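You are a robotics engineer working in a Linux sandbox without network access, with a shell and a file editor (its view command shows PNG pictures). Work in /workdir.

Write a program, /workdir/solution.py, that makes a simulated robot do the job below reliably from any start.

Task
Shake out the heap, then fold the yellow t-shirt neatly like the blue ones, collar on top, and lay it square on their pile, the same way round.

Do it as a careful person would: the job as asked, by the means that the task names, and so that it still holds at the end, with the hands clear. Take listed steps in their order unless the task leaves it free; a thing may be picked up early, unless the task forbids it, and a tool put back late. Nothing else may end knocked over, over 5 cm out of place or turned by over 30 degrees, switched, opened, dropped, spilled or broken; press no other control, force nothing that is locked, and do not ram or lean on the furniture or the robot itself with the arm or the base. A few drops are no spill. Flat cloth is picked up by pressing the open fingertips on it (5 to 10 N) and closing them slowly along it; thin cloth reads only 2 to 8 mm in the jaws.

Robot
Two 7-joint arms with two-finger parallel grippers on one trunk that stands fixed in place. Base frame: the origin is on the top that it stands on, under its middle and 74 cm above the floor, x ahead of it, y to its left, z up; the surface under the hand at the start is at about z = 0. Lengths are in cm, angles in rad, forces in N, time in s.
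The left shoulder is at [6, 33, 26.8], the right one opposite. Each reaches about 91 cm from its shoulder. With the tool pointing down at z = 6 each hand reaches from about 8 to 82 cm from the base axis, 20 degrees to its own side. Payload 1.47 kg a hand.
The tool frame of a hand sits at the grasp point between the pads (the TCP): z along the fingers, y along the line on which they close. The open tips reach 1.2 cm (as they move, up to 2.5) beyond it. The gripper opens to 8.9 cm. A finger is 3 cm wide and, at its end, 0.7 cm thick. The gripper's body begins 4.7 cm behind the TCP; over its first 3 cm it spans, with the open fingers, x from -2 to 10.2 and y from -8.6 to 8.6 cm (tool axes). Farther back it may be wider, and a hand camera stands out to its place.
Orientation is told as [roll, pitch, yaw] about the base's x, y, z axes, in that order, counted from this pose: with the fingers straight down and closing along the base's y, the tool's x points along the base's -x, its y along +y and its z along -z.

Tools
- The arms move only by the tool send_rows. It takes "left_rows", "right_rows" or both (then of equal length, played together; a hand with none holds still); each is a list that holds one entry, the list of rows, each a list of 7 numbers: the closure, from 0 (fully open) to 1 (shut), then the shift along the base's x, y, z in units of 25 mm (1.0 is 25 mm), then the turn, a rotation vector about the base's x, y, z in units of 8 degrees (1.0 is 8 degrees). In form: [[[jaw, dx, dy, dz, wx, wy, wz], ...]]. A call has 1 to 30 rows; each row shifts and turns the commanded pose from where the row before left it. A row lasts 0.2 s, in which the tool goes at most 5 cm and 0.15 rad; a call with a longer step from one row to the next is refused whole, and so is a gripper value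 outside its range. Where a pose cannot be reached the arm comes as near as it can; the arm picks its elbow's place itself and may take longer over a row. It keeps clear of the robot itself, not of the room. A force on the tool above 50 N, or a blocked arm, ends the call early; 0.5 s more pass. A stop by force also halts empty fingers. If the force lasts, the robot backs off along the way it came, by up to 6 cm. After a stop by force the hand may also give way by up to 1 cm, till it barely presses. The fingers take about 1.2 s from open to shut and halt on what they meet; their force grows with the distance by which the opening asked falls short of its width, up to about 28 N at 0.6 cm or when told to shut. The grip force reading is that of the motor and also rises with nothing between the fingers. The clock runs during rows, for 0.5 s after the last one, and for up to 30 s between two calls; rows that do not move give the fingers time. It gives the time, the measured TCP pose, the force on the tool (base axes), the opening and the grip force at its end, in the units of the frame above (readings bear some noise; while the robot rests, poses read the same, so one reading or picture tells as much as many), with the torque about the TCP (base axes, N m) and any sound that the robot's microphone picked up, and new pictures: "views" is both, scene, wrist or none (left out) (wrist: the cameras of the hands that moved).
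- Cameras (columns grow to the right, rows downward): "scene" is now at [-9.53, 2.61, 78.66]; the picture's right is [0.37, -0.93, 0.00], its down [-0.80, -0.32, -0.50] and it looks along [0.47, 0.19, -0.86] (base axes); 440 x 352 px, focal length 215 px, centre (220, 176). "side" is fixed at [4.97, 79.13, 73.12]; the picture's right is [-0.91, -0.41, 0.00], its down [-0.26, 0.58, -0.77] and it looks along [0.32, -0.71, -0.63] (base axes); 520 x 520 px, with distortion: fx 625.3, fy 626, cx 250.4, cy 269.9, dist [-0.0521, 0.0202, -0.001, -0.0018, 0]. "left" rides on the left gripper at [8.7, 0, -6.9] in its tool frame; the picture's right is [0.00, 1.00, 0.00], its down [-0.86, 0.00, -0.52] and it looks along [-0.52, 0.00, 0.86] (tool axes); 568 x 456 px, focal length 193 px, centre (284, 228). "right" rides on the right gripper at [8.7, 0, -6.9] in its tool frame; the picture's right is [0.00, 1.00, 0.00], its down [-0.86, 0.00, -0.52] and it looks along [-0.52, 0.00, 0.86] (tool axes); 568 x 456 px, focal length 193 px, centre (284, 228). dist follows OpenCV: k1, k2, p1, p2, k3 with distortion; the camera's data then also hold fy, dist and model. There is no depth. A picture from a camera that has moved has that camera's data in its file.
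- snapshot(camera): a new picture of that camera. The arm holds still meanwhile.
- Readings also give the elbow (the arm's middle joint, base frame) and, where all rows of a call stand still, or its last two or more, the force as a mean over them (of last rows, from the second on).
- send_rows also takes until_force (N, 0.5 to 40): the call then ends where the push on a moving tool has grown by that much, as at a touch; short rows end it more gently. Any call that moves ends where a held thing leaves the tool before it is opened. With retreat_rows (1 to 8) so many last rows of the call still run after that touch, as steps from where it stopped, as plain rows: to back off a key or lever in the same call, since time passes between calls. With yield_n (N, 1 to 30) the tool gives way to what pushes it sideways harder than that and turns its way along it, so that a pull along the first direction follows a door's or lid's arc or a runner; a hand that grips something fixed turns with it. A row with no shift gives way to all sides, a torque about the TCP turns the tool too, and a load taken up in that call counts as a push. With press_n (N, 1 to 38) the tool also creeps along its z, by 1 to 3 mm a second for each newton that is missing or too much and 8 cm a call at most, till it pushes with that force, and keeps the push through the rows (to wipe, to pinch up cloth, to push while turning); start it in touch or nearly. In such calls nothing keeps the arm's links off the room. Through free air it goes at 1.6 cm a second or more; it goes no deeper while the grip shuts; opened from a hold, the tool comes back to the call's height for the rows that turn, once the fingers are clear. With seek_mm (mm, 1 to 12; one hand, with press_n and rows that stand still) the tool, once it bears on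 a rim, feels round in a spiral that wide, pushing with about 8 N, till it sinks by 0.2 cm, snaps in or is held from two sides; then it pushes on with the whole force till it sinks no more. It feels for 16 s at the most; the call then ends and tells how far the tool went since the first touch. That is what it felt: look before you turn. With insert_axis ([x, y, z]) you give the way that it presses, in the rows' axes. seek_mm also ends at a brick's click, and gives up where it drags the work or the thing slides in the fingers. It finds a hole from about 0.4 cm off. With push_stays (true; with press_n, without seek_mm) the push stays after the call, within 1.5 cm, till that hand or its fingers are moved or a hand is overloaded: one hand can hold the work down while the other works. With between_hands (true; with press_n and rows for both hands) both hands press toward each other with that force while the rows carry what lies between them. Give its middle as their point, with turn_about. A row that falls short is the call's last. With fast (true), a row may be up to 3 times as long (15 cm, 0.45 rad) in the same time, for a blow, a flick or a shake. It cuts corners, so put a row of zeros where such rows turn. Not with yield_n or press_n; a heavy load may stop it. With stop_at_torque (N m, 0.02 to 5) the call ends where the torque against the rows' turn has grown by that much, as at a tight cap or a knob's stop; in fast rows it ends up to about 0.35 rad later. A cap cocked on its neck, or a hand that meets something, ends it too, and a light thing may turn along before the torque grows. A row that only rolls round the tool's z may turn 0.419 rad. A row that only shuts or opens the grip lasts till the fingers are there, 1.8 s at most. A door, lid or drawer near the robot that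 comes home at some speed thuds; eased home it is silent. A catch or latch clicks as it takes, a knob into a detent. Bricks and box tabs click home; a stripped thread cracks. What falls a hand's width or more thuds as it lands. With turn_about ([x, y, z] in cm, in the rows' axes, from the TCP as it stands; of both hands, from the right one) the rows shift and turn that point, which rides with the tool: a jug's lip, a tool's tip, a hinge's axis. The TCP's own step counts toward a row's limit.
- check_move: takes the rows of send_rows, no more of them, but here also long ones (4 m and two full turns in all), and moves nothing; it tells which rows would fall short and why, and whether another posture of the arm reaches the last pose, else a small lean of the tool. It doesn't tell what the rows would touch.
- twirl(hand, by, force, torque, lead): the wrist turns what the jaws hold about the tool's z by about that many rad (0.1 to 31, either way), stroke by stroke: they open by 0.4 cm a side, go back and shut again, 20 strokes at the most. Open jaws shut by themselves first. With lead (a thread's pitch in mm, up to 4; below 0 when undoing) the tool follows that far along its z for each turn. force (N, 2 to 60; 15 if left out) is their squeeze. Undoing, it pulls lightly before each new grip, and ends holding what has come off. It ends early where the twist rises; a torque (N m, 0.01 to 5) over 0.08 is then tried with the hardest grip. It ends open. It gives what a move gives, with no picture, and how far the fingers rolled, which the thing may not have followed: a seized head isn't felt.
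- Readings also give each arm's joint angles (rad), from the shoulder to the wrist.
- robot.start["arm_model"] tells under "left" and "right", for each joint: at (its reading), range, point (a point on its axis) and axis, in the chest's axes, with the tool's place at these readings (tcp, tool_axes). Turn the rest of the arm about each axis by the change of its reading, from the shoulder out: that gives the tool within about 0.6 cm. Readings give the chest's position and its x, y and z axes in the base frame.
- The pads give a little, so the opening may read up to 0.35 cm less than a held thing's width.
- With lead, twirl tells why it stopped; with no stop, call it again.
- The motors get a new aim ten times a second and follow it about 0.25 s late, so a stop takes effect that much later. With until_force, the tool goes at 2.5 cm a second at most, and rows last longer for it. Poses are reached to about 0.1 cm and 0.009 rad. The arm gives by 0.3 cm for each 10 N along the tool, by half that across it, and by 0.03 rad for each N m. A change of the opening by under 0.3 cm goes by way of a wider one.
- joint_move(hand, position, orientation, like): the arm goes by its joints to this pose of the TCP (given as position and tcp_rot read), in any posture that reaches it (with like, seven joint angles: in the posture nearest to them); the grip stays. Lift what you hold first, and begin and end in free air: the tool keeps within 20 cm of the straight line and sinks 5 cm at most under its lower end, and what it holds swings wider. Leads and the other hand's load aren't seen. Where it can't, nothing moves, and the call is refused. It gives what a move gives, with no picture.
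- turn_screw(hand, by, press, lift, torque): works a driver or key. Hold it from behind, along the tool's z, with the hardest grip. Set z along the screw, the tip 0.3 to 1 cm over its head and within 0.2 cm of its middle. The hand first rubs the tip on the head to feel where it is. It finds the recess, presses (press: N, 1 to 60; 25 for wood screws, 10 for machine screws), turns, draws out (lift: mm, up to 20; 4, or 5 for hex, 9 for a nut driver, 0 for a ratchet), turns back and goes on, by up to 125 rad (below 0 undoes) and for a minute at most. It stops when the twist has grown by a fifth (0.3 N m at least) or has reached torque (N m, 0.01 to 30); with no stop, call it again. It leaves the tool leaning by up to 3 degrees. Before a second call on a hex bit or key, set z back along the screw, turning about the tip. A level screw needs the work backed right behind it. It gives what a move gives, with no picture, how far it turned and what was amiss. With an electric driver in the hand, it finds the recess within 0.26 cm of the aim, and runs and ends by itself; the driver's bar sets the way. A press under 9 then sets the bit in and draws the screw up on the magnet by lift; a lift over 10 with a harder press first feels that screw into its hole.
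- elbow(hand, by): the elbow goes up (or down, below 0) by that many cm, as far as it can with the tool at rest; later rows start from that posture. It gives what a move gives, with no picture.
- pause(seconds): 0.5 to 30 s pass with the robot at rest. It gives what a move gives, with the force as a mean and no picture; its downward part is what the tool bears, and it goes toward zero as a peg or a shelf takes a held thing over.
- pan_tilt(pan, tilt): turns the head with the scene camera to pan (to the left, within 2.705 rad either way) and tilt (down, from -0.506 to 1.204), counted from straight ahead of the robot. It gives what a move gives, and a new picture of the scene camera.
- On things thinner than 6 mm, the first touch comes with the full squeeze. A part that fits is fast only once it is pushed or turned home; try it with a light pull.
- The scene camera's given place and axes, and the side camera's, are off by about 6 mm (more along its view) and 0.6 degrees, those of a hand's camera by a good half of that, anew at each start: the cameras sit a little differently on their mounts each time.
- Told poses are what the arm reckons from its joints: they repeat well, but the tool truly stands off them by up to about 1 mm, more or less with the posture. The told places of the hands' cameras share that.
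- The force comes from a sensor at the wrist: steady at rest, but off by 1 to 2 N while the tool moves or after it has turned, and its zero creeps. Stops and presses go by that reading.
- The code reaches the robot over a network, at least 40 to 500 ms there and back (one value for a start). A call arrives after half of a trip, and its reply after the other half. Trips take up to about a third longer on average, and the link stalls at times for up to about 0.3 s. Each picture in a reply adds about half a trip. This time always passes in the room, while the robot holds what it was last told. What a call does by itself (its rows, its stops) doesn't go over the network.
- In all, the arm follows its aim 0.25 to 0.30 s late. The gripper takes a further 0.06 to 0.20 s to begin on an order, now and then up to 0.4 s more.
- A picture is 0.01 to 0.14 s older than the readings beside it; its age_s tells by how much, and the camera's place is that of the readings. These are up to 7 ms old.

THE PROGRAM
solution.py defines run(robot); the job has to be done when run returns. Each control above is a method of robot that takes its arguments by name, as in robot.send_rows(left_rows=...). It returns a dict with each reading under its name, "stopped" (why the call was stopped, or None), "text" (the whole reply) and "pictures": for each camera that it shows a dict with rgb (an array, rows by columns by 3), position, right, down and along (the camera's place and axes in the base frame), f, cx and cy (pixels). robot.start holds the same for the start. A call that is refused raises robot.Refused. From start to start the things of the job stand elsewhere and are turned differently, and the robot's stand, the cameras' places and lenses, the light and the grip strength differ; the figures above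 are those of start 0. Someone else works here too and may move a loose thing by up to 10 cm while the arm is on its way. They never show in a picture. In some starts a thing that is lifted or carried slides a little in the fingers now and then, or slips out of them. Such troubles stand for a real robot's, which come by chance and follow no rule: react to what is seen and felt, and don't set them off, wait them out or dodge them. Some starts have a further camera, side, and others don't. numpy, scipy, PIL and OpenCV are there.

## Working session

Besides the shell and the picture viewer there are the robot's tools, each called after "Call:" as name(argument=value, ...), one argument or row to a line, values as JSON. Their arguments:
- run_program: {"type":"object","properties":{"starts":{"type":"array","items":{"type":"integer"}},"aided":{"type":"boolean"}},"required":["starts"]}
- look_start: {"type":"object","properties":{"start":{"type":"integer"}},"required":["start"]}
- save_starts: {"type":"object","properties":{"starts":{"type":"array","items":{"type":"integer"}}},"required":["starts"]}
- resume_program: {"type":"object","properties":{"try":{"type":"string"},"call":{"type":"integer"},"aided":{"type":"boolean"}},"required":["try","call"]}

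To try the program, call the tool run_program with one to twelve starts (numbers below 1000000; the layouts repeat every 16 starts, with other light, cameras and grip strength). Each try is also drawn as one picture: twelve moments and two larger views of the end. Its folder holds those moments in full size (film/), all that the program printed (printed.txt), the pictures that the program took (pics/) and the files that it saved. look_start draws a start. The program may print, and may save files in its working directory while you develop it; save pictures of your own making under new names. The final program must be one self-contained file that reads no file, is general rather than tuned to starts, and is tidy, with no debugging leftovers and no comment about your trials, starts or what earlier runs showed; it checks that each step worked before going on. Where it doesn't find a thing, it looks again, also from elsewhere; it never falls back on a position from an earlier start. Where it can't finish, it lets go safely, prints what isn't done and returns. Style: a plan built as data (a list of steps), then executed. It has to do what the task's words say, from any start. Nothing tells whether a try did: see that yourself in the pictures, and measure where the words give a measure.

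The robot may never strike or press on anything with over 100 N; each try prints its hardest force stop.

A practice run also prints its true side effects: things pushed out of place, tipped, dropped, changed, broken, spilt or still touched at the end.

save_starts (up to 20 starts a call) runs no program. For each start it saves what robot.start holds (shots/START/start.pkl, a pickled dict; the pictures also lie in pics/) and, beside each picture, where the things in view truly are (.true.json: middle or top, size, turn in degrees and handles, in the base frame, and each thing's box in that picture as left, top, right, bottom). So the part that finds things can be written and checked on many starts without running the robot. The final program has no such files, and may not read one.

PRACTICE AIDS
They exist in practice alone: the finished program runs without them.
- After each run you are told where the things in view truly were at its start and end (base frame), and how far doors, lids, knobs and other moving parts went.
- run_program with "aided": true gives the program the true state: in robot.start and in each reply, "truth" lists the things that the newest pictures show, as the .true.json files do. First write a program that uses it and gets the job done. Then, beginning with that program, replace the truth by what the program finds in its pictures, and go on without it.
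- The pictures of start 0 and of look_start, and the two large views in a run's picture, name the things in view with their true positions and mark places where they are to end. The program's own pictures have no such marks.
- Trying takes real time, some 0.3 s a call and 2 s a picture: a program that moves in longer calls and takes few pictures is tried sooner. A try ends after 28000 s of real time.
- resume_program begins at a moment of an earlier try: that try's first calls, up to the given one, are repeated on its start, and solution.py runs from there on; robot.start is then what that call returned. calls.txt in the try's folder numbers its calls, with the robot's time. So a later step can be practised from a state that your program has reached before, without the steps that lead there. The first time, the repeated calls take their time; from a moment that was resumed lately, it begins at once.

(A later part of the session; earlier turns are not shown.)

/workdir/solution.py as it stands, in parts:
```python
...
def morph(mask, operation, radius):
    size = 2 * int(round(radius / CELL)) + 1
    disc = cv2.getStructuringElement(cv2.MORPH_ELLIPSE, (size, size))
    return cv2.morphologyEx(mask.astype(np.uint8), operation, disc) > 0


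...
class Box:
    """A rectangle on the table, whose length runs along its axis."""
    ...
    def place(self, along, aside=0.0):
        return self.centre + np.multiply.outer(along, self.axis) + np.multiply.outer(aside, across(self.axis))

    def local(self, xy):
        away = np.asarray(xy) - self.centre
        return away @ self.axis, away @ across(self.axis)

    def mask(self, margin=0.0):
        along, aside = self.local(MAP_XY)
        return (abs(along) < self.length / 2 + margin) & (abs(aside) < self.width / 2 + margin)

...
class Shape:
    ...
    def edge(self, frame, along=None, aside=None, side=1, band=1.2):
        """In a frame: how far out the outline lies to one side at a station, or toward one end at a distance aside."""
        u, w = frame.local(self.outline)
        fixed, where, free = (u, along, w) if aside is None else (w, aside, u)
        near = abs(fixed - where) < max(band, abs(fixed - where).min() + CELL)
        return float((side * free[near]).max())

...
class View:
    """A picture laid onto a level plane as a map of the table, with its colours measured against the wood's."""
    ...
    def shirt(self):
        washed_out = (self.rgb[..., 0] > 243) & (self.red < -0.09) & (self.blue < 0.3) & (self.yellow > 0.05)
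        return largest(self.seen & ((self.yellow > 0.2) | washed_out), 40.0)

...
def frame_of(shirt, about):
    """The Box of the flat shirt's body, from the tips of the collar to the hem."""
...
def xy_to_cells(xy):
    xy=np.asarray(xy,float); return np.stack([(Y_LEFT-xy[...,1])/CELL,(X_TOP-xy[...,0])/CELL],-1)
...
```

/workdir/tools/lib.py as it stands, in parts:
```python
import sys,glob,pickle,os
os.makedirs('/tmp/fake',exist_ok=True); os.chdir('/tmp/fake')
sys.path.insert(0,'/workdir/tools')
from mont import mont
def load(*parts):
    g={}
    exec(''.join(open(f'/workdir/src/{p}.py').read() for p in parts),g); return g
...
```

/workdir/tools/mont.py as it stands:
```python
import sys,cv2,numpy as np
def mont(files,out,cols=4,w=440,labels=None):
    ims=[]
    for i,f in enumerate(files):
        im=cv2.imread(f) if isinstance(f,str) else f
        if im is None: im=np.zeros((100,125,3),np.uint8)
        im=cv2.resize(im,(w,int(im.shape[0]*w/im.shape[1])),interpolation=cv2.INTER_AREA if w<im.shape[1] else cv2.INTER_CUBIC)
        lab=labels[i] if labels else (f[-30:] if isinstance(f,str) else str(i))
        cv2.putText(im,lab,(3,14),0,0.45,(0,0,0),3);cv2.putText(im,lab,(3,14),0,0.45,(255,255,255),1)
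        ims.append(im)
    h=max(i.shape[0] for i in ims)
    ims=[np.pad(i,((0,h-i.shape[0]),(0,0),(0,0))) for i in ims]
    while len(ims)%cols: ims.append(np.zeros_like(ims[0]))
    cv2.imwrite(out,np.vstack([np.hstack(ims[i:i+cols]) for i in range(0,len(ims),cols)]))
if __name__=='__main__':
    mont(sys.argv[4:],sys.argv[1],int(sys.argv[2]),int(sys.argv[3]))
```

View /workdir/view/a.png

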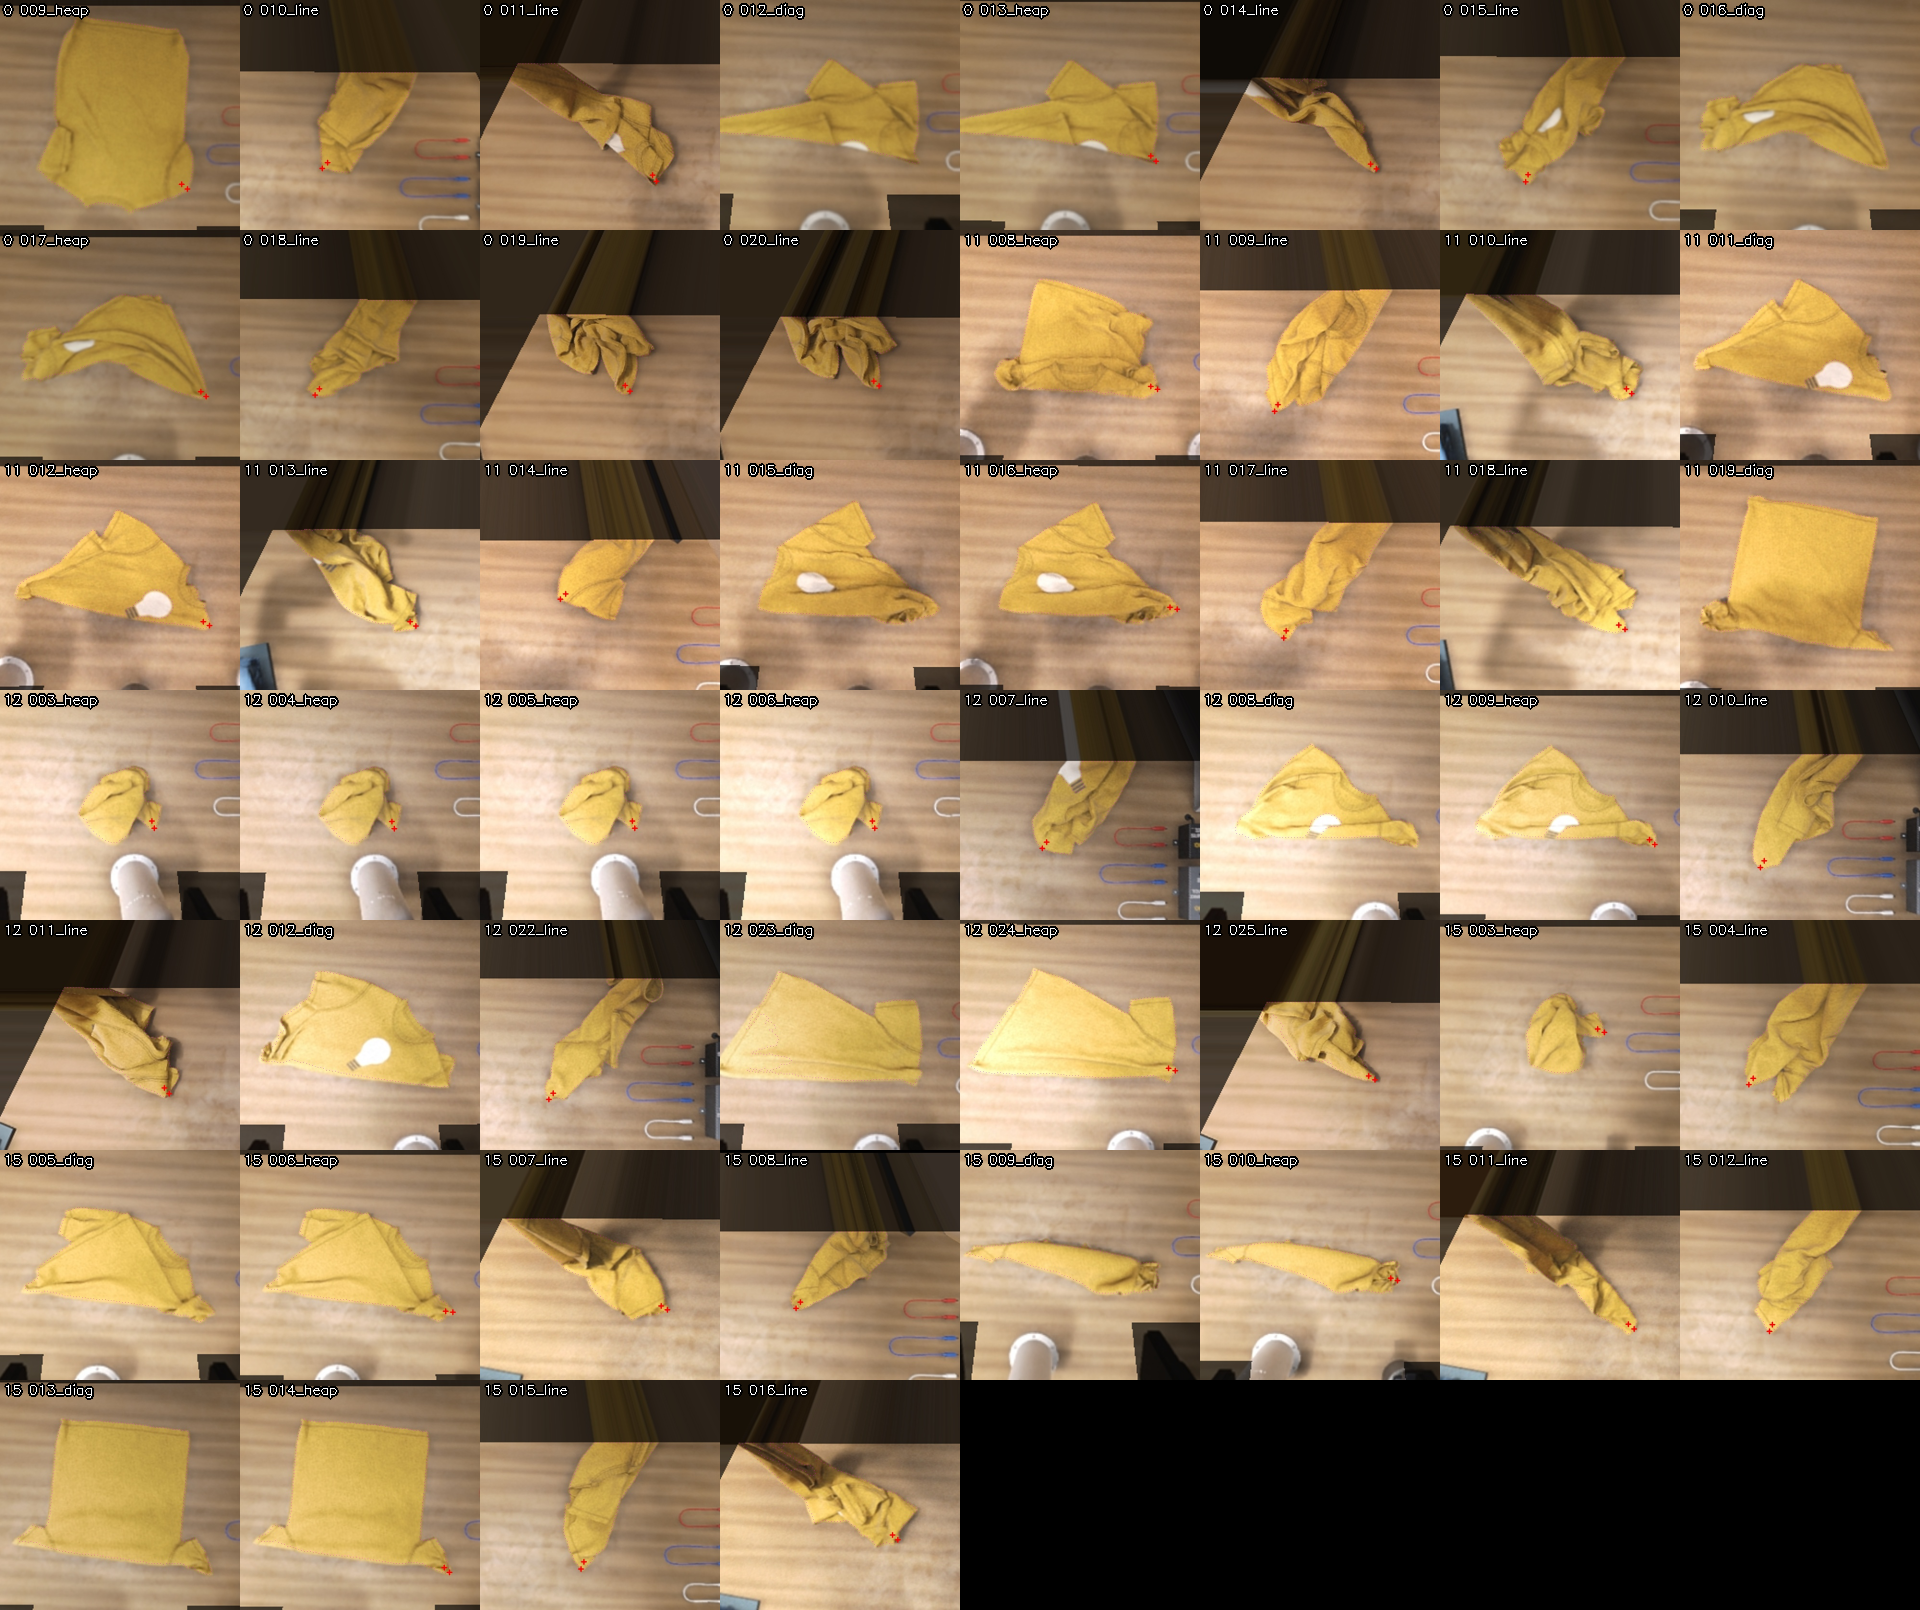

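```bash
cd /workdir && ls runs/026_start14/pics | head -70 | tr '\n' ' '; echo; grep -a -n 'STEP\|^hem\|taut' runs/026_start14/log.txt | cut -c1-80 | head -30; awk '/STEP lay it flat by the hem/{c++} c==1' runs/026_start14/log.txt | head -34 | cut -c1-200
```

```text
000_left.json 000_left.png 000_right.json 000_right.png 000_scene.json 000_scene.png 000_side.json 000_side.png 003_left.json 003_left.png 005_left.json 005_left.png 009_left.json 009_left.png 013_left.json 013_left.png 017_right.json 017_right.png 029_left.json 029_left.png 031_left.json 031_left.png 046_left.json 046_left.png 046_right.json 046_right.png 049_left.json 049_left.png 051_left.json 051_left.png 053_left.json 053_left.png 067_left.json 067_left.png 067_right.json 067_right.png 070_left.json 070_left.png 072_left.json 072_left.png 074_left.json 074_left.png 087_left.json 087_left.png 087_right.json 087_right.png 090_left.json 090_left.png 094_left.json 094_left.png 097_left.json 097_left.png 112_left.json 112_left.png 112_right.json 112_right.png 114_left.json 114_left.png 119_left.json 119_left.png 121_left.json 121_left.png 133_left.json 133_left.png 133_right.json 133_right.png 136_left.json 136_left.png 138_left.json 138_left.png 
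2:STEP look over the table @0 r0
15:STEP pick up the heap @7 r23
30:STEP shake it out @16 r242
33:STEP take its lowest corner @18 r332
44:STEP lay it out corner to corner @27 r581
49:taut 36.84355350454762
57:hem 24.1 0.65 837
58:STEP lay it out by the shoulders @36 r793
72:taut 30.781305989348937
80:hem 27.1 0.87 1079
81:STEP lay it flat by the hem @52 r1053
84:hem 27.4 0.87 1066
95:taut 25.943144831351162
101:STEP see that it lies flat @66 r1235
108:STEP lay it flat by the hem @70 r1245
111:hem 29.8 0.87 1591
126:taut 28.328947617033666
132:STEP see that it lies flat @87 r1469
139:STEP lay it flat by the hem @91 r1480
142:hem 28.3 0.83 1608
153:taut 26.70176207755102
159:STEP see that it lies flat @105 r1646
163:STEP fold in the right side @107 r1653
197:STEP fold in the left side @130 r1830
229:STEP fold the collar end over @152 r2046
243:STEP bring the pile up to it @163 r2194
273:STEP lay it on the pile @177 r2238
295:STEP put the pile back @189 r2420
STEP lay it flat by the hem @52 r1053
  #53 r1054 t124.2  L[28.5 12.1 44.5] F[0.2 0.3 -0.1] o8.88 j7 0.7 ez54 R[32.0 -29.9 40.5] F[0.1 0.1 0.2] o8.68 j7 0.8 ez53
       T [58.4 20.2 0.2] [45.4 -2.3 0.2] [26.5 -9.5 0.1] [27.1 33.8 0.1] n[29.7 13.6 1.4] 0.6 4.4
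hem 27.4 0.87 1066
  #55 r1058 t128.7  L[56.9 18.8 15.6] F[0.0 0.2 0.2] o4.24 j7 1.4 ez54 R[48.2 -2.9 15.5] F[0.2 0.1 0.1] o4.24 j7 -0.5 ez54
       T [58.4 20.2 0.2] [45.4 -2.3 0.2] [26.5 -9.5 0.1] [27.1 33.8 0.1] n[29.7 13.6 1.4] 0.6 4.4
hover left 0.0 0.0
  #57 r1063 t130.8  L[56.9 18.8 6.6] F[0.0 0.1 0.2] o4.24 j7 1.4 ez52 R[48.2 -2.8 6.5] F[-0.1 0.0 0.3] o4.24 j7 -0.5 ez52
  #58 r1071 t132.1  L[57.0 18.8 2.6] F[-1.3 0.6 7.9] o4.28 j7 1.4 ez50 R[48.4 -2.6 2.8] F[-3.5 -0.6 14.2] o4.4 j7 -0.5 ez50
  #59 r1094 t135.0  L[56.0 19.3 2.7] F[1.5 -0.6 4.5] o0.64 j7 1.4 ez51 R[46.9 -2.2 3.1] F[1.1 -0.6 6.5] o0.4 j7 -0.4 ez51
  #60 r1123 t138.9  L[41.4 24.4 53.6] F[0.1 0.1 -0.3] o0.32 j7 1.8 ez56 R[40.9 1.5 53.5] F[0.3 0.1 -0.4] o0.4 j7 -0.8 ez55
  #61 r1137 t141.0 stopped in row 6 (left hand): the force on the tool changed by as much as was asked; the commanded pose now lies on the row's line, as far along as the tool got L[41.4 26.0 53.6] F[
off left [1.017e+01 1.000e-02] [41.3 36.2 51.1] stopped in row 6 (left hand): the force on the tool changed by as much as was asked; the commanded pose now lies on the row's line, as far along as the 
off right [9.96 0.15] [ 41.2 -10.2  51.1] stopped in row 6 (left hand): the force on the tool changed by as much as was asked; the commanded pose now lies on the row's line, as far along as the tool g
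taut 25.943144831351162
  #62 r1146 t142.6  L[41.4 25.8 53.5] F[-0.1 -1.0 -0.1] o0.32 j7 1.7 ez57 R[41.0 0.1 53.6] F[0.0 0.7 -0.6] o0.4 j7 -0.8 ez55
  #63 r1167 t145.1  L[41.4 25.8 53.5] F[0.0 -0.7 -0.3] o0.32 j7 1.8 ez57 R[41.0 0.1 53.6] F[0.0 1.2 -0.7] o0.4 j7 -0.8 ez55
  #64 r1217 t150.3  L[67.7 25.8 3.9] F[-0.2 -1.1 -0.1] o0.32 j7 1.7 ez46 R[67.5 0.3 4.0] F[-0.2 0.3 -0.3] o0.4 j7 -1.0 ez37
  #65 r1228 t151.8  L[66.9 25.8 3.9] F[-0.1 -0.3 0.2] o7.12 j7 1.8 ez49 R[66.8 0.3 4.0] F[-0.2 -0.1 0.0] o7.16 j7 -0.8 ez43
  #66 r1235 t153.0  L[66.9 25.7 12.8] F[-0.5 0.0 0.1] o7.12 j7 1.7 ez52 R[66.8 0.3 13.0] F[-0.1 0.1 0.4] o7.16 j7 -0.8 ez47
STEP see that it lies flat @66 r1235
  #67 r1242 t159.7  L[36.9 13.1 44.4] F[-0.2 0.0 0.3] o8.88 j7 0.6 ez55 R[31.9 -28.9 40.7] F[-0.3 -0.1 0.1] o8.84 j7 0.9 ez53
       T [70.2 28.0 0.2] [66.7 -0.5 0.1] [35.1 -4.6 0.1] [33.0 28.0 0.1] n[23.9 7.7 0.2] 0.87 3.4
flat <46.4 10.2 4.9deg 47.9x33.6> 0.952 0.864 0.933 0.138 site <45.5 13.0 0.0deg 48.6x35.0>
SETBACK see that it lies flat the shirt does not lie smooth in its place
  #69 r1244 t161.4  L[36.9 13.1 44.4] F[-0.2 -0.5 0.1] o6.16 j7 0.6 ez55 R[31.9 -28.9 40.7] F[-0.1 0.0 0.1] o6.24 j7 0.9 ez53
  #70 r1245 t162.3  L[36.9 13.1 44.4] F[-0.1 -0.4 0.5] o6.16 j7 0.6 ez55 R[31.9 -28.9 40.7] F[-0.1 0.0 0.1] o6.24 j7 0.9 ez53
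```

```bash
cd /workdir && cat > tools/hems.py <<'E'
import sys,re,glob,numpy as np
for d in sorted(glob.glob(f'/workdir/runs/{sys.argv[1]}_start*'),key=lambda d:int(d.split('start')[1])):
    T=None;step=None;out=[];op=''
    for l in open(d+'/log.txt',errors='ignore'):
        if l.startswith('       T'):
            T=np.array([list(map(float,x.split())) for x in re.findall(r'\[([^\]]*)\]',l)]); w=np.linalg.norm(T[0,:2]-T[1,:2]); opn=l.split()[-2]
        if l.startswith('STEP'): step=l[5:].split(' @')[0]
        if l.startswith('  #'): op=re.findall(r' o([\d.]+)',l)
        if l.startswith('taut') and 'hem' in step: out.append(f'[{w:.1f} taut {float(l.split()[1]):.1f} o{op[0]},{op[1]}')
        if l.startswith('flat'): out.append(f'-> {w:.1f} open {opn} '+' '.join(l.split()[5:8])+']')
    print(d.split('start')[1],*out)
E
python3 tools/hems.py 026; python3 tools/hems.py 023
```

```text
0 [23.8 taut 24.9 o0.32,0.45 -> 25.9 open 0.87 0.957 0.856 0.948]
3 [32.1 taut 32.5 o0.27,0.24 -> 33.8 open 0.94 0.97 0.996 1.003]
4 [30.0 taut 28.4 o0.35,0.24 -> 34.0 open 0.9 0.975 0.971 0.992] [34.0 taut 33.3 o0.28,0.28 -> 29.9 open 0.9 0.973 0.878 0.98] [29.9 taut 30.6 o0.28,0.24 -> 28.6 open 0.89 0.974 0.924 0.977]
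6 [29.4 taut 29.2 o0.39,0.27 -> 31.2 open 0.88 0.97 0.952 0.965]
7 [25.8 taut 25.8 o0.29,0.29 -> 26.4 open 0.85 0.971 0.927 0.913] [26.4 taut 28.3 o0.23,0.23 -> 27.9 open 0.89 0.982 0.92 0.953]
9 [27.4 taut 29.8 o0.29,0.16 -> 32.6 open 0.91 0.973 0.93 0.996]
10 [32.3 taut 31.0 o0.43,0.36 -> 33.4 open 0.92 0.946 0.955 1.003] [33.4 taut 29.9 o0.47,0.25 -> 33.6 open 0.91 0.948 0.971 0.991] [33.6 taut 30.1 o0.36,0.29 -> 33.0 open 0.89 0.935 0.984 0.976] [33.0 taut 30.6 o0.4,0.25 -> 33.1 open 0.89 0.931 0.967 0.982]
11
12 [30.9 taut 30.3 o0.4,0.32 -> 33.1 open 0.89 0.962 0.985 0.941] [33.1 taut 32.3 o0.32,0.36 -> 32.7 open 0.9 0.957 0.956 0.947]
13 [30.5 taut 30.0 o0.41,0.32 -> 33.2 open 0.93 0.97 0.97 1.006]
14 [26.0 taut 25.9 o0.32,0.4 -> 28.7 open 0.87 0.952 0.864 0.933] [28.7 taut 28.3 o0.12,0.36 -> 26.4 open 0.87 0.953 0.864 0.945] [26.4 taut 26.7 o0.36,0.36 -> 29.0 open 0.87 0.976 0.908 0.945]
15
0
1 [31.9 taut 29.2 o0.32,0.32 -> 31.8 open 0.91 0.975 0.987 site]
2 [30.5 taut 28.6 o0.4,0.32
3
5 [30.2 taut 27.0 o0.31,0.29 -> 31.9 open 0.89 0.975 0.982 site]
7 [32.0 taut 30.6 o0.36,0.29 -> 30.2 open 0.85 0.945 0.909 site]
8 [34.9 taut 32.7 o0.36,0.24 -> 34.3 open 0.91 0.977 0.992 site]
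9 [31.8 taut 31.7 o0.29,0.32 [20.4 taut 38.1 o0.32,0.38 -> 27.3 open 0.89 0.871 0.955 site] [27.3 taut 37.5 o0.19,0.35 -> 18.5 open 0.79 0.899 0.855 site]
11 [25.3 taut 25.9 o0.44,0.31 -> 25.2 open 0.86 0.971 0.923 site]
12 [25.1 taut 25.7 o0.32,0.32 -> 26.8 open 0.86 0.961 0.913 site]
13 [25.3 taut 26.0 o0.24,0.28 -> 24.6 open 0.86 0.975 0.931 site]
15 [28.7 taut 28.0 o0.35,0.27
```

```bash
cd /workdir && python3 tools/mont.py view/a.png 4 480 runs/026_start14/pics/{067,087,112}_{left,right}.png runs/026_start14/pics/{051,072}_left.png 2>/dev/null; grep -a -A3 'still\|hover' runs/026_start10/log.txt | grep -a hover | tail -4; grep -a -B12 'left the tool' runs/026_start12/log.txt | cut -c1-210 | head -24
```

```text
hover left 6.4375 0.0
hover left 6.375 0.0
hover left 6.5 0.0
hover left 6.6875 0.0
       T [70.6 35.2 1.7] [69.5 30.0 2.0] [35.1 29.1 3.2] [34.7 38.2 1.6] n[24.6 33.0 0.2] 0.54 3.6
side 1 <46.0 32.8 -1.8deg 46.3x34.3> 9.6 10.0 10.1 10.3 10.7 10.9 10.8 10.7 10.3 | 10.2 10.3 10.1 10.2 10.3 9.9 9.8 9.1 8.5
STEP fold the collar end over @193 r2846
  #194 r2847 t444.1  L[37.2 32.7 44.4] F[0.5 0.3 -0.2] o8.87 j7 0.1 ez53 R[32.0 -18.0 40.5] F[0.1 0.0 -0.2] o8.87 j7 1.2 ez54
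       T [70.6 35.2 1.7] [69.5 30.0 2.0] [35.1 29.1 3.2] [34.7 38.2 1.6] n[24.6 33.0 0.2] 0.54 3.6
  #196 r2850 t448.4  L[25.2 41.5 15.5] F[0.3 0.4 0.0] o4.28 j7 1.1 ez48 R[24.3 25.5 15.5] F[0.1 0.2 -0.3] o4.32 j7 3.1 ez48
       T [70.6 35.2 1.7] [69.5 30.0 2.0] [35.1 29.1 3.2] [34.7 38.2 1.6] n[24.6 33.0 0.2] 0.54 3.6
hover left 0.0 0.0
  #198 r2852 t450.6  L[25.1 41.5 6.5] F[0.5 -0.1 0.0] o4.28 j7 1.1 ez53 R[24.2 25.6 6.4] F[0.2 0.0 -0.4] o4.32 j7 3.1 ez46
  #199 r2856 t451.9  L[25.7 41.6 2.6] F[2.4 -0.5 9.1] o4.45 j7 1.1 ez56 R[24.4 25.8 2.7] F[1.3 -0.5 8.3] o4.39 j7 3.1 ez44
  #200 r2874 t454.8  L[27.2 41.4 2.8] F[-2.9 1.0 11.8] o0.0 j7 1.1 ez56 R[26.0 25.8 2.9] F[-1.1 1.3 5.1] o0.32 j7 3.0 ez45
missed ['left']
  #201 r2879 t456.0 stopped in row 1 (left hand): the held thing left the tool; the commanded pose is now the measured one L[27.1 41.3 5.8] F[0.2 0.1 -0.1] o0.0 j7 1.1 ez55 R[26.0 25.8 2.9] F[-0.5 0.0 1.4] o0.2
off left [0.69 0.01] [27.3 41.4  4. ] stopped in row 1 (left hand): the held thing left the tool; the commanded pose is now the measured one
SETBACK fold the collar end over stopped in row 1 (left hand): the held thing left the tool; the commanded pose is now the measured one
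```

View /workdir/view/a.png

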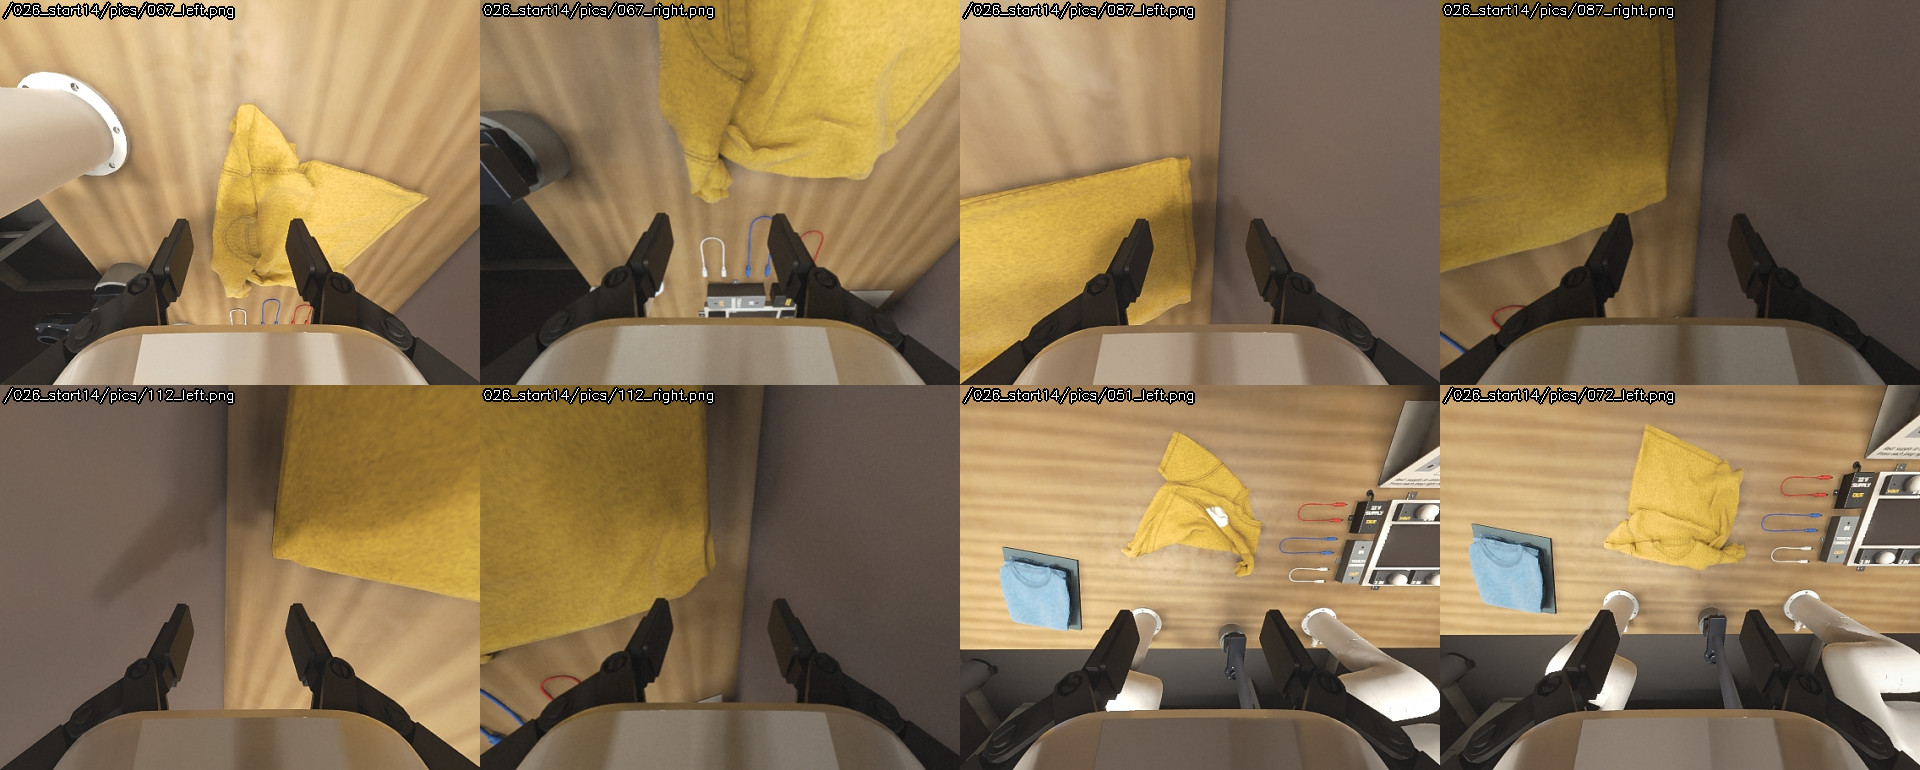

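```bash
cd /workdir && sed -n '/STEP pick up the heap/,/STEP shake/p' runs/026_start12/log.txt | grep -v '   T \|   B ' | cut -c1-330 | head -24; echo; grep -a -c '^elbow' runs/026_start*/log.txt | tr '\n' ' '; echo; grep -a -B7 -A1 'joint 1 at' runs/026_start15/log.txt | grep -v '   T ' | cut -c1-260 | head -12; for s in 0 3 4 6 7 9 10 11 12 13 14 15; do grep -a '^hover' runs/026_start$s/log.txt | awk '$3>2||$4>2{printf "%s/%s ",$3,$4}' | cut -c1-80; echo -n "|"; done; grep -a -B3 '^flat' runs/026_start4/log.txt | head -5 | cut -c1-220;  grep -a -B8 'STEP see that' runs/026_start4/log.txt | head -9 | cut -c1-220
```

```text
STEP pick up the heap @6 r20
  #7 r23 t15.8  L[27.6 42.2 44.3] F[0.9 -0.2 0.2] o8.87 j7 -0.4 ez50 R[32.2 -18.0 40.5] F[-0.1 -0.3 -0.1] o8.87 j7 1.1 ez54
  #9 r26 t18.9  L[32.0 69.9 40.5] F[0.6 -0.3 0.5] o8.87 j7 -0.2 ez56 R[32.2 -18.0 40.5] F[-0.2 -0.2 0.1] o8.87 j7 1.1 ez54
  #10 r28 t22.1  L[32.0 69.9 40.5] F[0.8 0.0 0.5] o8.87 j7 -0.2 ez56 R[21.4 26.5 17.0] F[-0.1 0.1 0.1] o4.28 j7 1.3 ez48
off right [3.2  0.06] [20.6 29.2 13. ] right hand out of reach, approached as far as the arm can: row 12 (row 12: the arm would meet the other arm; short by 3.1 cm and 0.052 rad)
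SETBACK pick up the heap the right arm fell short
  #11 r29 t24.4  L[31.9 70.0 40.5] F[0.5 0.3 0.7] o6.19 j7 -0.2 ez56 R[21.4 26.4 17.0] F[0.1 -0.1 0.2] o6.19 j7 1.3 ez48
  #12 r31 t25.3  L[31.9 70.0 40.5] F[0.2 0.1 0.5] o6.19 j7 -0.2 ez56 R[21.3 26.4 18.5] F[0.2 -0.4 -0.1] o6.19 j7 1.2 ez48
STEP pick up the heap @12 r31
  #13 r34 t28.7  L[27.7 42.1 44.4] F[0.7 -0.2 0.2] o8.87 j7 -0.4 ez50 R[32.0 -18.1 40.5] F[0.1 0.2 0.2] o8.64 j7 1.1 ez54
  #15 r37 t31.8  L[32.0 69.9 40.5] F[0.5 0.2 0.1] o8.87 j7 -0.2 ez56 R[32.0 -18.1 40.5] F[-0.1 0.1 0.3] o8.64 j7 1.1 ez54
  #16 r40 t35.1  L[32.0 69.9 40.5] F[0.6 0.0 0.7] o8.87 j7 -0.2 ez56 R[21.4 25.9 17.2] F[0.0 -0.3 0.1] o4.28 j7 1.3 ez48
off right [3.78 0.07] [20.6 29.2 13. ] right hand out of reach, approached as far as the arm can: row 12 (row 12: the arm would meet the other arm; short by 3.7 cm and 0.07 rad)
SETBACK pick up the heap the right arm fell short
  #17 r41 t37.3  L[32.0 70.0 40.5] F[0.6 0.0 0.4] o6.28 j7 -0.2 ez56 R[21.4 25.9 17.2] F[-0.2 -0.3 0.0] o6.19 j7 1.3 ez48
  #18 r42 t38.2  L[32.0 70.0 40.5] F[0.7 0.0 0.4] o6.28 j7 -0.2 ez56 R[21.4 25.8 18.6] F[-0.2 -0.3 -0.2] o6.19 j7 1.3 ez49
STEP pick up the heap @18 r42
  #19 r45 t42.1  L[27.7 42.0 44.4] F[0.6 0.2 0.4] o8.84 j7 -0.4 ez50 R[32.0 -17.9 40.4] F[-0.2 -0.4 0.2] o8.68 j7 1.1 ez54
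  #21 r49 t45.4  L[32.0 70.0 40.5] F[0.3 0.2 0.3] o8.84 j7 -0.2 ez56 R[32.0 -17.9 40.5] F[-0.2 -0.4 0.1] o8.68 j7 1.1 ez54
  #22 r62 t49.3  L[32.0 70.0 40.5] F[0.5 0.2 0.6] o8.84 j7 -0.2 ez56 R[21.4 25.8 17.2] F[0.1 -0.2 0.1] o4.28 j7 1.3 ez48
off right [3.93 0.08] [20.6 29.2 13. ] right hand out of reach, approached as far as the arm can: row 12 (row 12: the arm would meet the other arm; short by 3.8 cm and 0.07 rad)
SETBACK pick up the heap the right arm fell short
  #23 r80 t51.5  L[32.0 70.0 40.5] F[0.2 0.2 0.7] o6.25 j7 -0.2 ez56 R[21.4 25.8 17.2] F[0.0 -0.2 0.3] o6.28 j7 1.3 ez48
  #24 r87 t52.4  L[32.0 70.0 40.5] F[0.1 0.2 0.5] o6.25 j7 -0.2 ez56 R[21.4 25.8 18.6] F[0.0 -0.2 0.1] o6.28 j7 1.3 ez48

runs/026_start0/log.txt:8 runs/026_start10/log.txt:16 runs/026_start11/log.txt:11 runs/026_start12/log.txt:1 runs/026_start13/log.txt:11 runs/026_start14/log.txt:4 runs/026_start15/log.txt:6 runs/026_start3/log.txt:5 runs/026_start4/log.txt:9 runs/026_start6/log.txt:8 runs/026_start7/log.txt:7 runs/026_start9/log.txt:6 
hem 32.4 0.92 1299
STEP lay it flat by the hem @134 r2820
  #135 r2821 t337.6  L[35.5 24.6 44.5] F[-0.3 -0.2 0.2] o8.89 j7 0.1 ez53 R[32.0 -18.0 40.5] F[0.6 0.4 0.2] o8.89 j7 1.6 ez52
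hem 32.1 0.92 1309
  #137 r2825 t344.4  L[60.9 39.1 16.7] F[0.4 -0.1 -0.3] o4.41 j7 2.8 ez53 R[56.7 5.5 17.5] F[-1.1 -1.1 -0.7] o4.45 j7 -1.6 ez37
off left [1.7  0.12] [61.9 39.6 13. ] right hand out of reach, approached as far as the arm can: row 25 (row 25: joint 1 at its end (1 is at the shoulder); short by 1.6 cm and 0.14 rad)
off right [3.68 0.31] [58.7  7.9 13. ] right hand out of reach, approached as far as the arm can: row 25 (row 25: joint 1 at its end (1 is at the shoulder); short by 1.6 cm and 0.14 rad)
SETBACK lay it flat by the hem the right arm fell short
|3.6875/0.0 
|2.375/0.0 
|2.625/0.0 
|2.125/0.0 
||7.0625/0.0 6.4375/0.0 6.5625/0.0 7.0/0.0 6.4375/0.0 6.625/0.0 6.75/0.0 6.875/0.0
||4.875/0.0 
||3.25/0.0 
||       T [69.8 22.9 0.4] [69.2 -11.1 0.2] [32.0 -8.2 0.1] [38.1 25.4 0.1] n[23.1 7.6 0.2] 0.9 2.7
  #76 r1185 t169.4  L[37.5 6.8 47.3] F[-0.5 -0.1 2.2] o8.79 j7 0.7 ez57 R[31.9 -35.2 40.5] F[0.0 0.3 0.2] o8.75 j7 0.4 ez52
       T [69.8 22.9 0.4] [69.2 -11.1 0.2] [32.0 -8.2 0.1] [38.1 25.4 0.1] n[23.1 7.6 0.2] 0.9 2.7
flat <45.7 7.2 -2.5deg 47.7x34.6> 0.975 0.971 0.992 0.245 site <41.3 9.7 -4.0deg 48.5x34.6>
--
off left [1.053e+01 1.000e-02] [38.2 34.3 51. ] stopped in row 6 (left hand): the force on the tool changed by as much as was asked; the commanded pose now lies on the row's line, as far along as the tool got
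off right [1.035e+01 1.000e-02] [ 34.8 -14.9  51. ] stopped in row 6 (left hand): the force on the tool changed by as much as was asked; the commanded pose now lies on the row's line, as far along as the tool got
taut 28.44867248538731
  #68 r1081 t149.9  L[37.5 23.6 53.5] F[-0.1 -0.6 -0.2] o0.35 j7 -1.3 ez57 R[35.6 -4.3 53.5] F[0.0 0.6 -0.3] o0.24 j7 -0.8 ez56
  #69 r1101 t152.3  L[37.5 23.5 53.5] F[-0.4 -0.4 0.1] o0.35 j7 -1.3 ez57 R[35.6 -4.3 53.5] F[-0.2 0.3 -0.3] o0.24 j7 -0.8 ez56
  #70 r1144 t157.8  L[63.9 22.1 3.9] F[-0.9 -0.5 0.4] o0.35 j7 -1.4 ez49 R[62.5 -5.7 4.0] F[-0.3 0.5 0.0] o0.24 j7 -1.5 ez42
  #71 r1153 t159.0  L[63.2 22.0 3.9] F[-0.5 -0.7 3.5] o7.1 j7 -1.3 ez50 R[61.9 -5.8 3.9] F[-0.4 0.2 0.2] o6.89 j7 -1.5 ez44
  #72 r1163 t160.2  L[63.1 22.1 12.7] F[-1.7 0.2 1.3] o7.1 j7 -1.3 ez53 R[61.9 -5.7 12.9] F[-0.4 0.3 0.2] o7.07 j7 -1.4 ez47
STEP see that it lies flat @72 r1163
```

```bash
cd /workdir && grep -a '^off\|SETB' runs/023_start{8,12,0}/log.txt | grep -v 'as was asked' | cut -c1-220 | head; cat tools/lib.py; cat > /tmp/flat.py <<'E'
import sys,glob,pickle; sys.path.insert(0,'/workdir/tools'); sys.path.insert(0,'/workdir')
import os; os.chdir('/tmp/fake')
import solution as S, numpy as np, cv2, math
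from mont import mont
fs=[];ls=[]
for k,f in enumerate(sorted(glob.glob('/workdir/runs/026_start*/v*flat.pkl'))+sorted(glob.glob('/workdir/runs/023_start[1578]/v*flat.pkl'))):
    pic,truth=pickle.load(open(f,'rb')); v=S.View(pic); sh=v.shirt(); fr=S.frame_of(sh,-0.07)
    L=fr.length; body=34.3
    along,aside=fr.local(sh.outline)
    gaps=[(L/2+fr.width/2-(along+s*aside).max())/1.414 for s in(1,-1)]
    sides=[min(sh.edge(fr,along=u*L,side=s,band=0.4) for u in np.linspace(0.0,0.43,8)) for s in(1,-1)]
    sl=[(s*aside)[along<0].max() for s in(1,-1)]
    m=sh.mask.astype(np.float32)
    def bl(s): return cv2.GaussianBlur(v.light*m,(0,0),s)/np.maximum(cv2.GaussianBlur(m,(0,0),s),1e-3)
    inner=S.morph(sh.mask,cv2.MORPH_ERODE,1.0)
    mm=inner.astype(np.float32); m=S.morph(sh.mask,cv2.MORPH_ERODE,0.5).astype(np.float32)
    dog=bl(8)-bl(1.6)
    reg=inner&S.Box(fr.place(0.2*L-1),fr.angle,0.6*L-2,40).mask()
    wr=[((dog>t)&reg).sum()/16 for t in(0.02,0.035,0.05)]
    name=f.split('/')[-2][1:].replace('_start','/')+'/'+f.split('/')[-1][2:4]
    print(name,f'L{L:.1f} W{fr.width:.1f} gaps',np.round(gaps,1),'sides',np.round(sides,1),'sleeves',np.round(sl,1),'wr',np.round(wr),round(sh.area))
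    c=S.xy_to_cells(fr.centre).astype(int); im=np.clip(v.rgb[...,::-1],0,255).astype(np.uint8)
    im[(dog>0.035)&reg]=(0,0,255)
    cv2.imwrite(f'/tmp/fake/f{k}.png',im[max(c[1]-110,0):c[1]+110,c[0]-100:c[0]+100]); fs.append(f'/tmp/fake/f{k}.png'); ls.append(name)
mont(fs,'/workdir/view/a.png',7,270,ls)
E
timeout 300 python3 /tmp/flat.py
```

```text
runs/023_start8/log.txt:SETBACK fold in the left side the shirt is no longer where it was seen
runs/023_start8/log.txt:SETBACK fold in the left side the shirt is no longer where it was seen
runs/023_start8/log.txt:SETBACK fold in the left side the shirt is no longer where it was seen
runs/023_start8/log.txt:SETBACK fold in the left side the shirt is no longer where it was seen
runs/023_start8/log.txt:SETBACK fold in the left side the shirt is no longer where it was seen
runs/023_start8/log.txt:SETBACK fold in the left side the shirt is no longer where it was seen
runs/023_start8/log.txt:SETBACK fold in the left side the shirt is no longer where it was seen
runs/023_start8/log.txt:SETBACK fold in the left side the shirt is no longer where it was seen
runs/023_start8/log.txt:SETBACK fold in the left side the shirt is no longer where it was seen
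runs/023_start8/log.txt:SETBACK fold in the left side the shirt is no longer where it was seen
import sys,glob,pickle,os
os.makedirs('/tmp/fake',exist_ok=True); os.chdir('/tmp/fake')
sys.path.insert(0,'/workdir/tools')
from mont import mont
def load(*parts):
    g={}
    exec(''.join(open(f'/workdir/src/{p}.py').read() for p in parts),g); return g
def survey(n,tag):
    return pickle.load(open(glob.glob(f'/workdir/runs/02[12]_start{n}/v*_{tag}.pkl')[0],'rb'))
26/0/08 L49.3 W34.4 gaps [1.9 3.2] sides [15.  15.1] sleeves [19.4 21.1] wr [65. 33. 18.] 1647
26/10/09 L48.6 W35.0 gaps [1.  0.7] sides [17.  16.9] sleeves [18.6 22.6] wr [39. 12.  5.] 1697
26/10/10 L48.6 W34.6 gaps [0.5 0.3] sides [16.7 16.6] sleeves [18.3 22.2] wr [42. 21. 12.] 1678
26/10/11 L48.1 W34.2 gaps [ 0.4 -0.2] sides [16.1 16.7] sleeves [19.1 22.3] wr [46. 22. 16.] 1651
26/10/12 L48.1 W34.6 gaps [ 0.5 -0.1] sides [16.4 16.8] sleeves [18.9 22.6] wr [61. 16.  9.] 1661
26/12/15 L46.4 W34.2 gaps [-0.1  0.4] sides [16.9 16.8] sleeves [21.5 19.7] wr [48. 15.  7.] 1589
26/12/16 L46.3 W34.3 gaps [-0.6  1.1] sides [16.9 17. ] sleeves [21.3 20.3] wr [60. 10.  3.] 1599
26/13/09 L49.6 W34.9 gaps [1.  0.9] sides [17.  17.3] sleeves [20.6 22.8] wr [18.  1.  0.] 1750
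26/14/08 L47.9 W33.6 gaps [-0.   3.3] sides [16.4 15. ] sleeves [21.5 19. ] wr [38.  6.  2.] 1586
26/14/09 L46.9 W34.2 gaps [0.9 3.7] sides [16.1 14.8] sleeves [22.3 19.4] wr [46. 10.  3.] 1605
26/14/10 L46.6 W34.8 gaps [0.8 3.2] sides [16.8 16. ] sleeves [20.9 21. ] wr [51. 12.  2.] 1606
26/3/09 L48.9 W35.0 gaps [-0.   0.5] sides [17.2 17.4] sleeves [20.4 22.4] wr [17.  1.  1.] 1730
26/4/08 L47.7 W34.6 gaps [1.  0.3] sides [16.5 16.9] sleeves [19.6 21.1] wr [34.  7.  3.] 1667
26/4/09 L46.6 W35.3 gaps [2.9 0.3] sides [16.5 16.5] sleeves [20.9 22.1] wr [79. 49. 34.] 1647
26/4/10 L46.2 W35.1 gaps [2.4 0.2] sides [16.9 17. ] sleeves [21.7 21.9] wr [34.  8.  4.] 1642
26/6/08 L48.6 W34.4 gaps [1.7 0.6] sides [16.1 17. ] sleeves [18.7 21.4] wr [62. 26. 15.] 1658
26/7/08 L47.1 W33.4 gaps [1.3 1.9] sides [15.7 15.3] sleeves [19.5 21.2] wr [76. 20.  6.] 1563
26/7/09 L47.9 W33.9 gaps [0.9 1.9] sides [16.1 15.9] sleeves [21.2 21.1] wr [57. 10.  1.] 1631
26/9/08 L47.8 W34.7 gaps [1.6 0.2] sides [16.4 16.6] sleeves [21.7 22.4] wr [51. 30. 22.] 1679
23/1/08 L47.5 W34.3 gaps [-0.1  0.4] sides [17.  16.5] sleeves [22.1 22.2] wr [44. 10.  2.] 1670
23/5/08 L47.1 W33.9 gaps [0.6 0.1] sides [16.  16.6] sleeves [19.8 21.7] wr [49. 13.  4.] 1598
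23/7/08 L45.9 W33.7 gaps [0.8 1.3] sides [15.6 16.5] sleeves [23.2 20.4] wr [112.  81.  58.] 1546
23/8/06 L48.1 W34.9 gaps [-0.2  0.9] sides [17.1 17.2] sleeves [20.8 21.5] wr [61. 24. 11.] 1684
```

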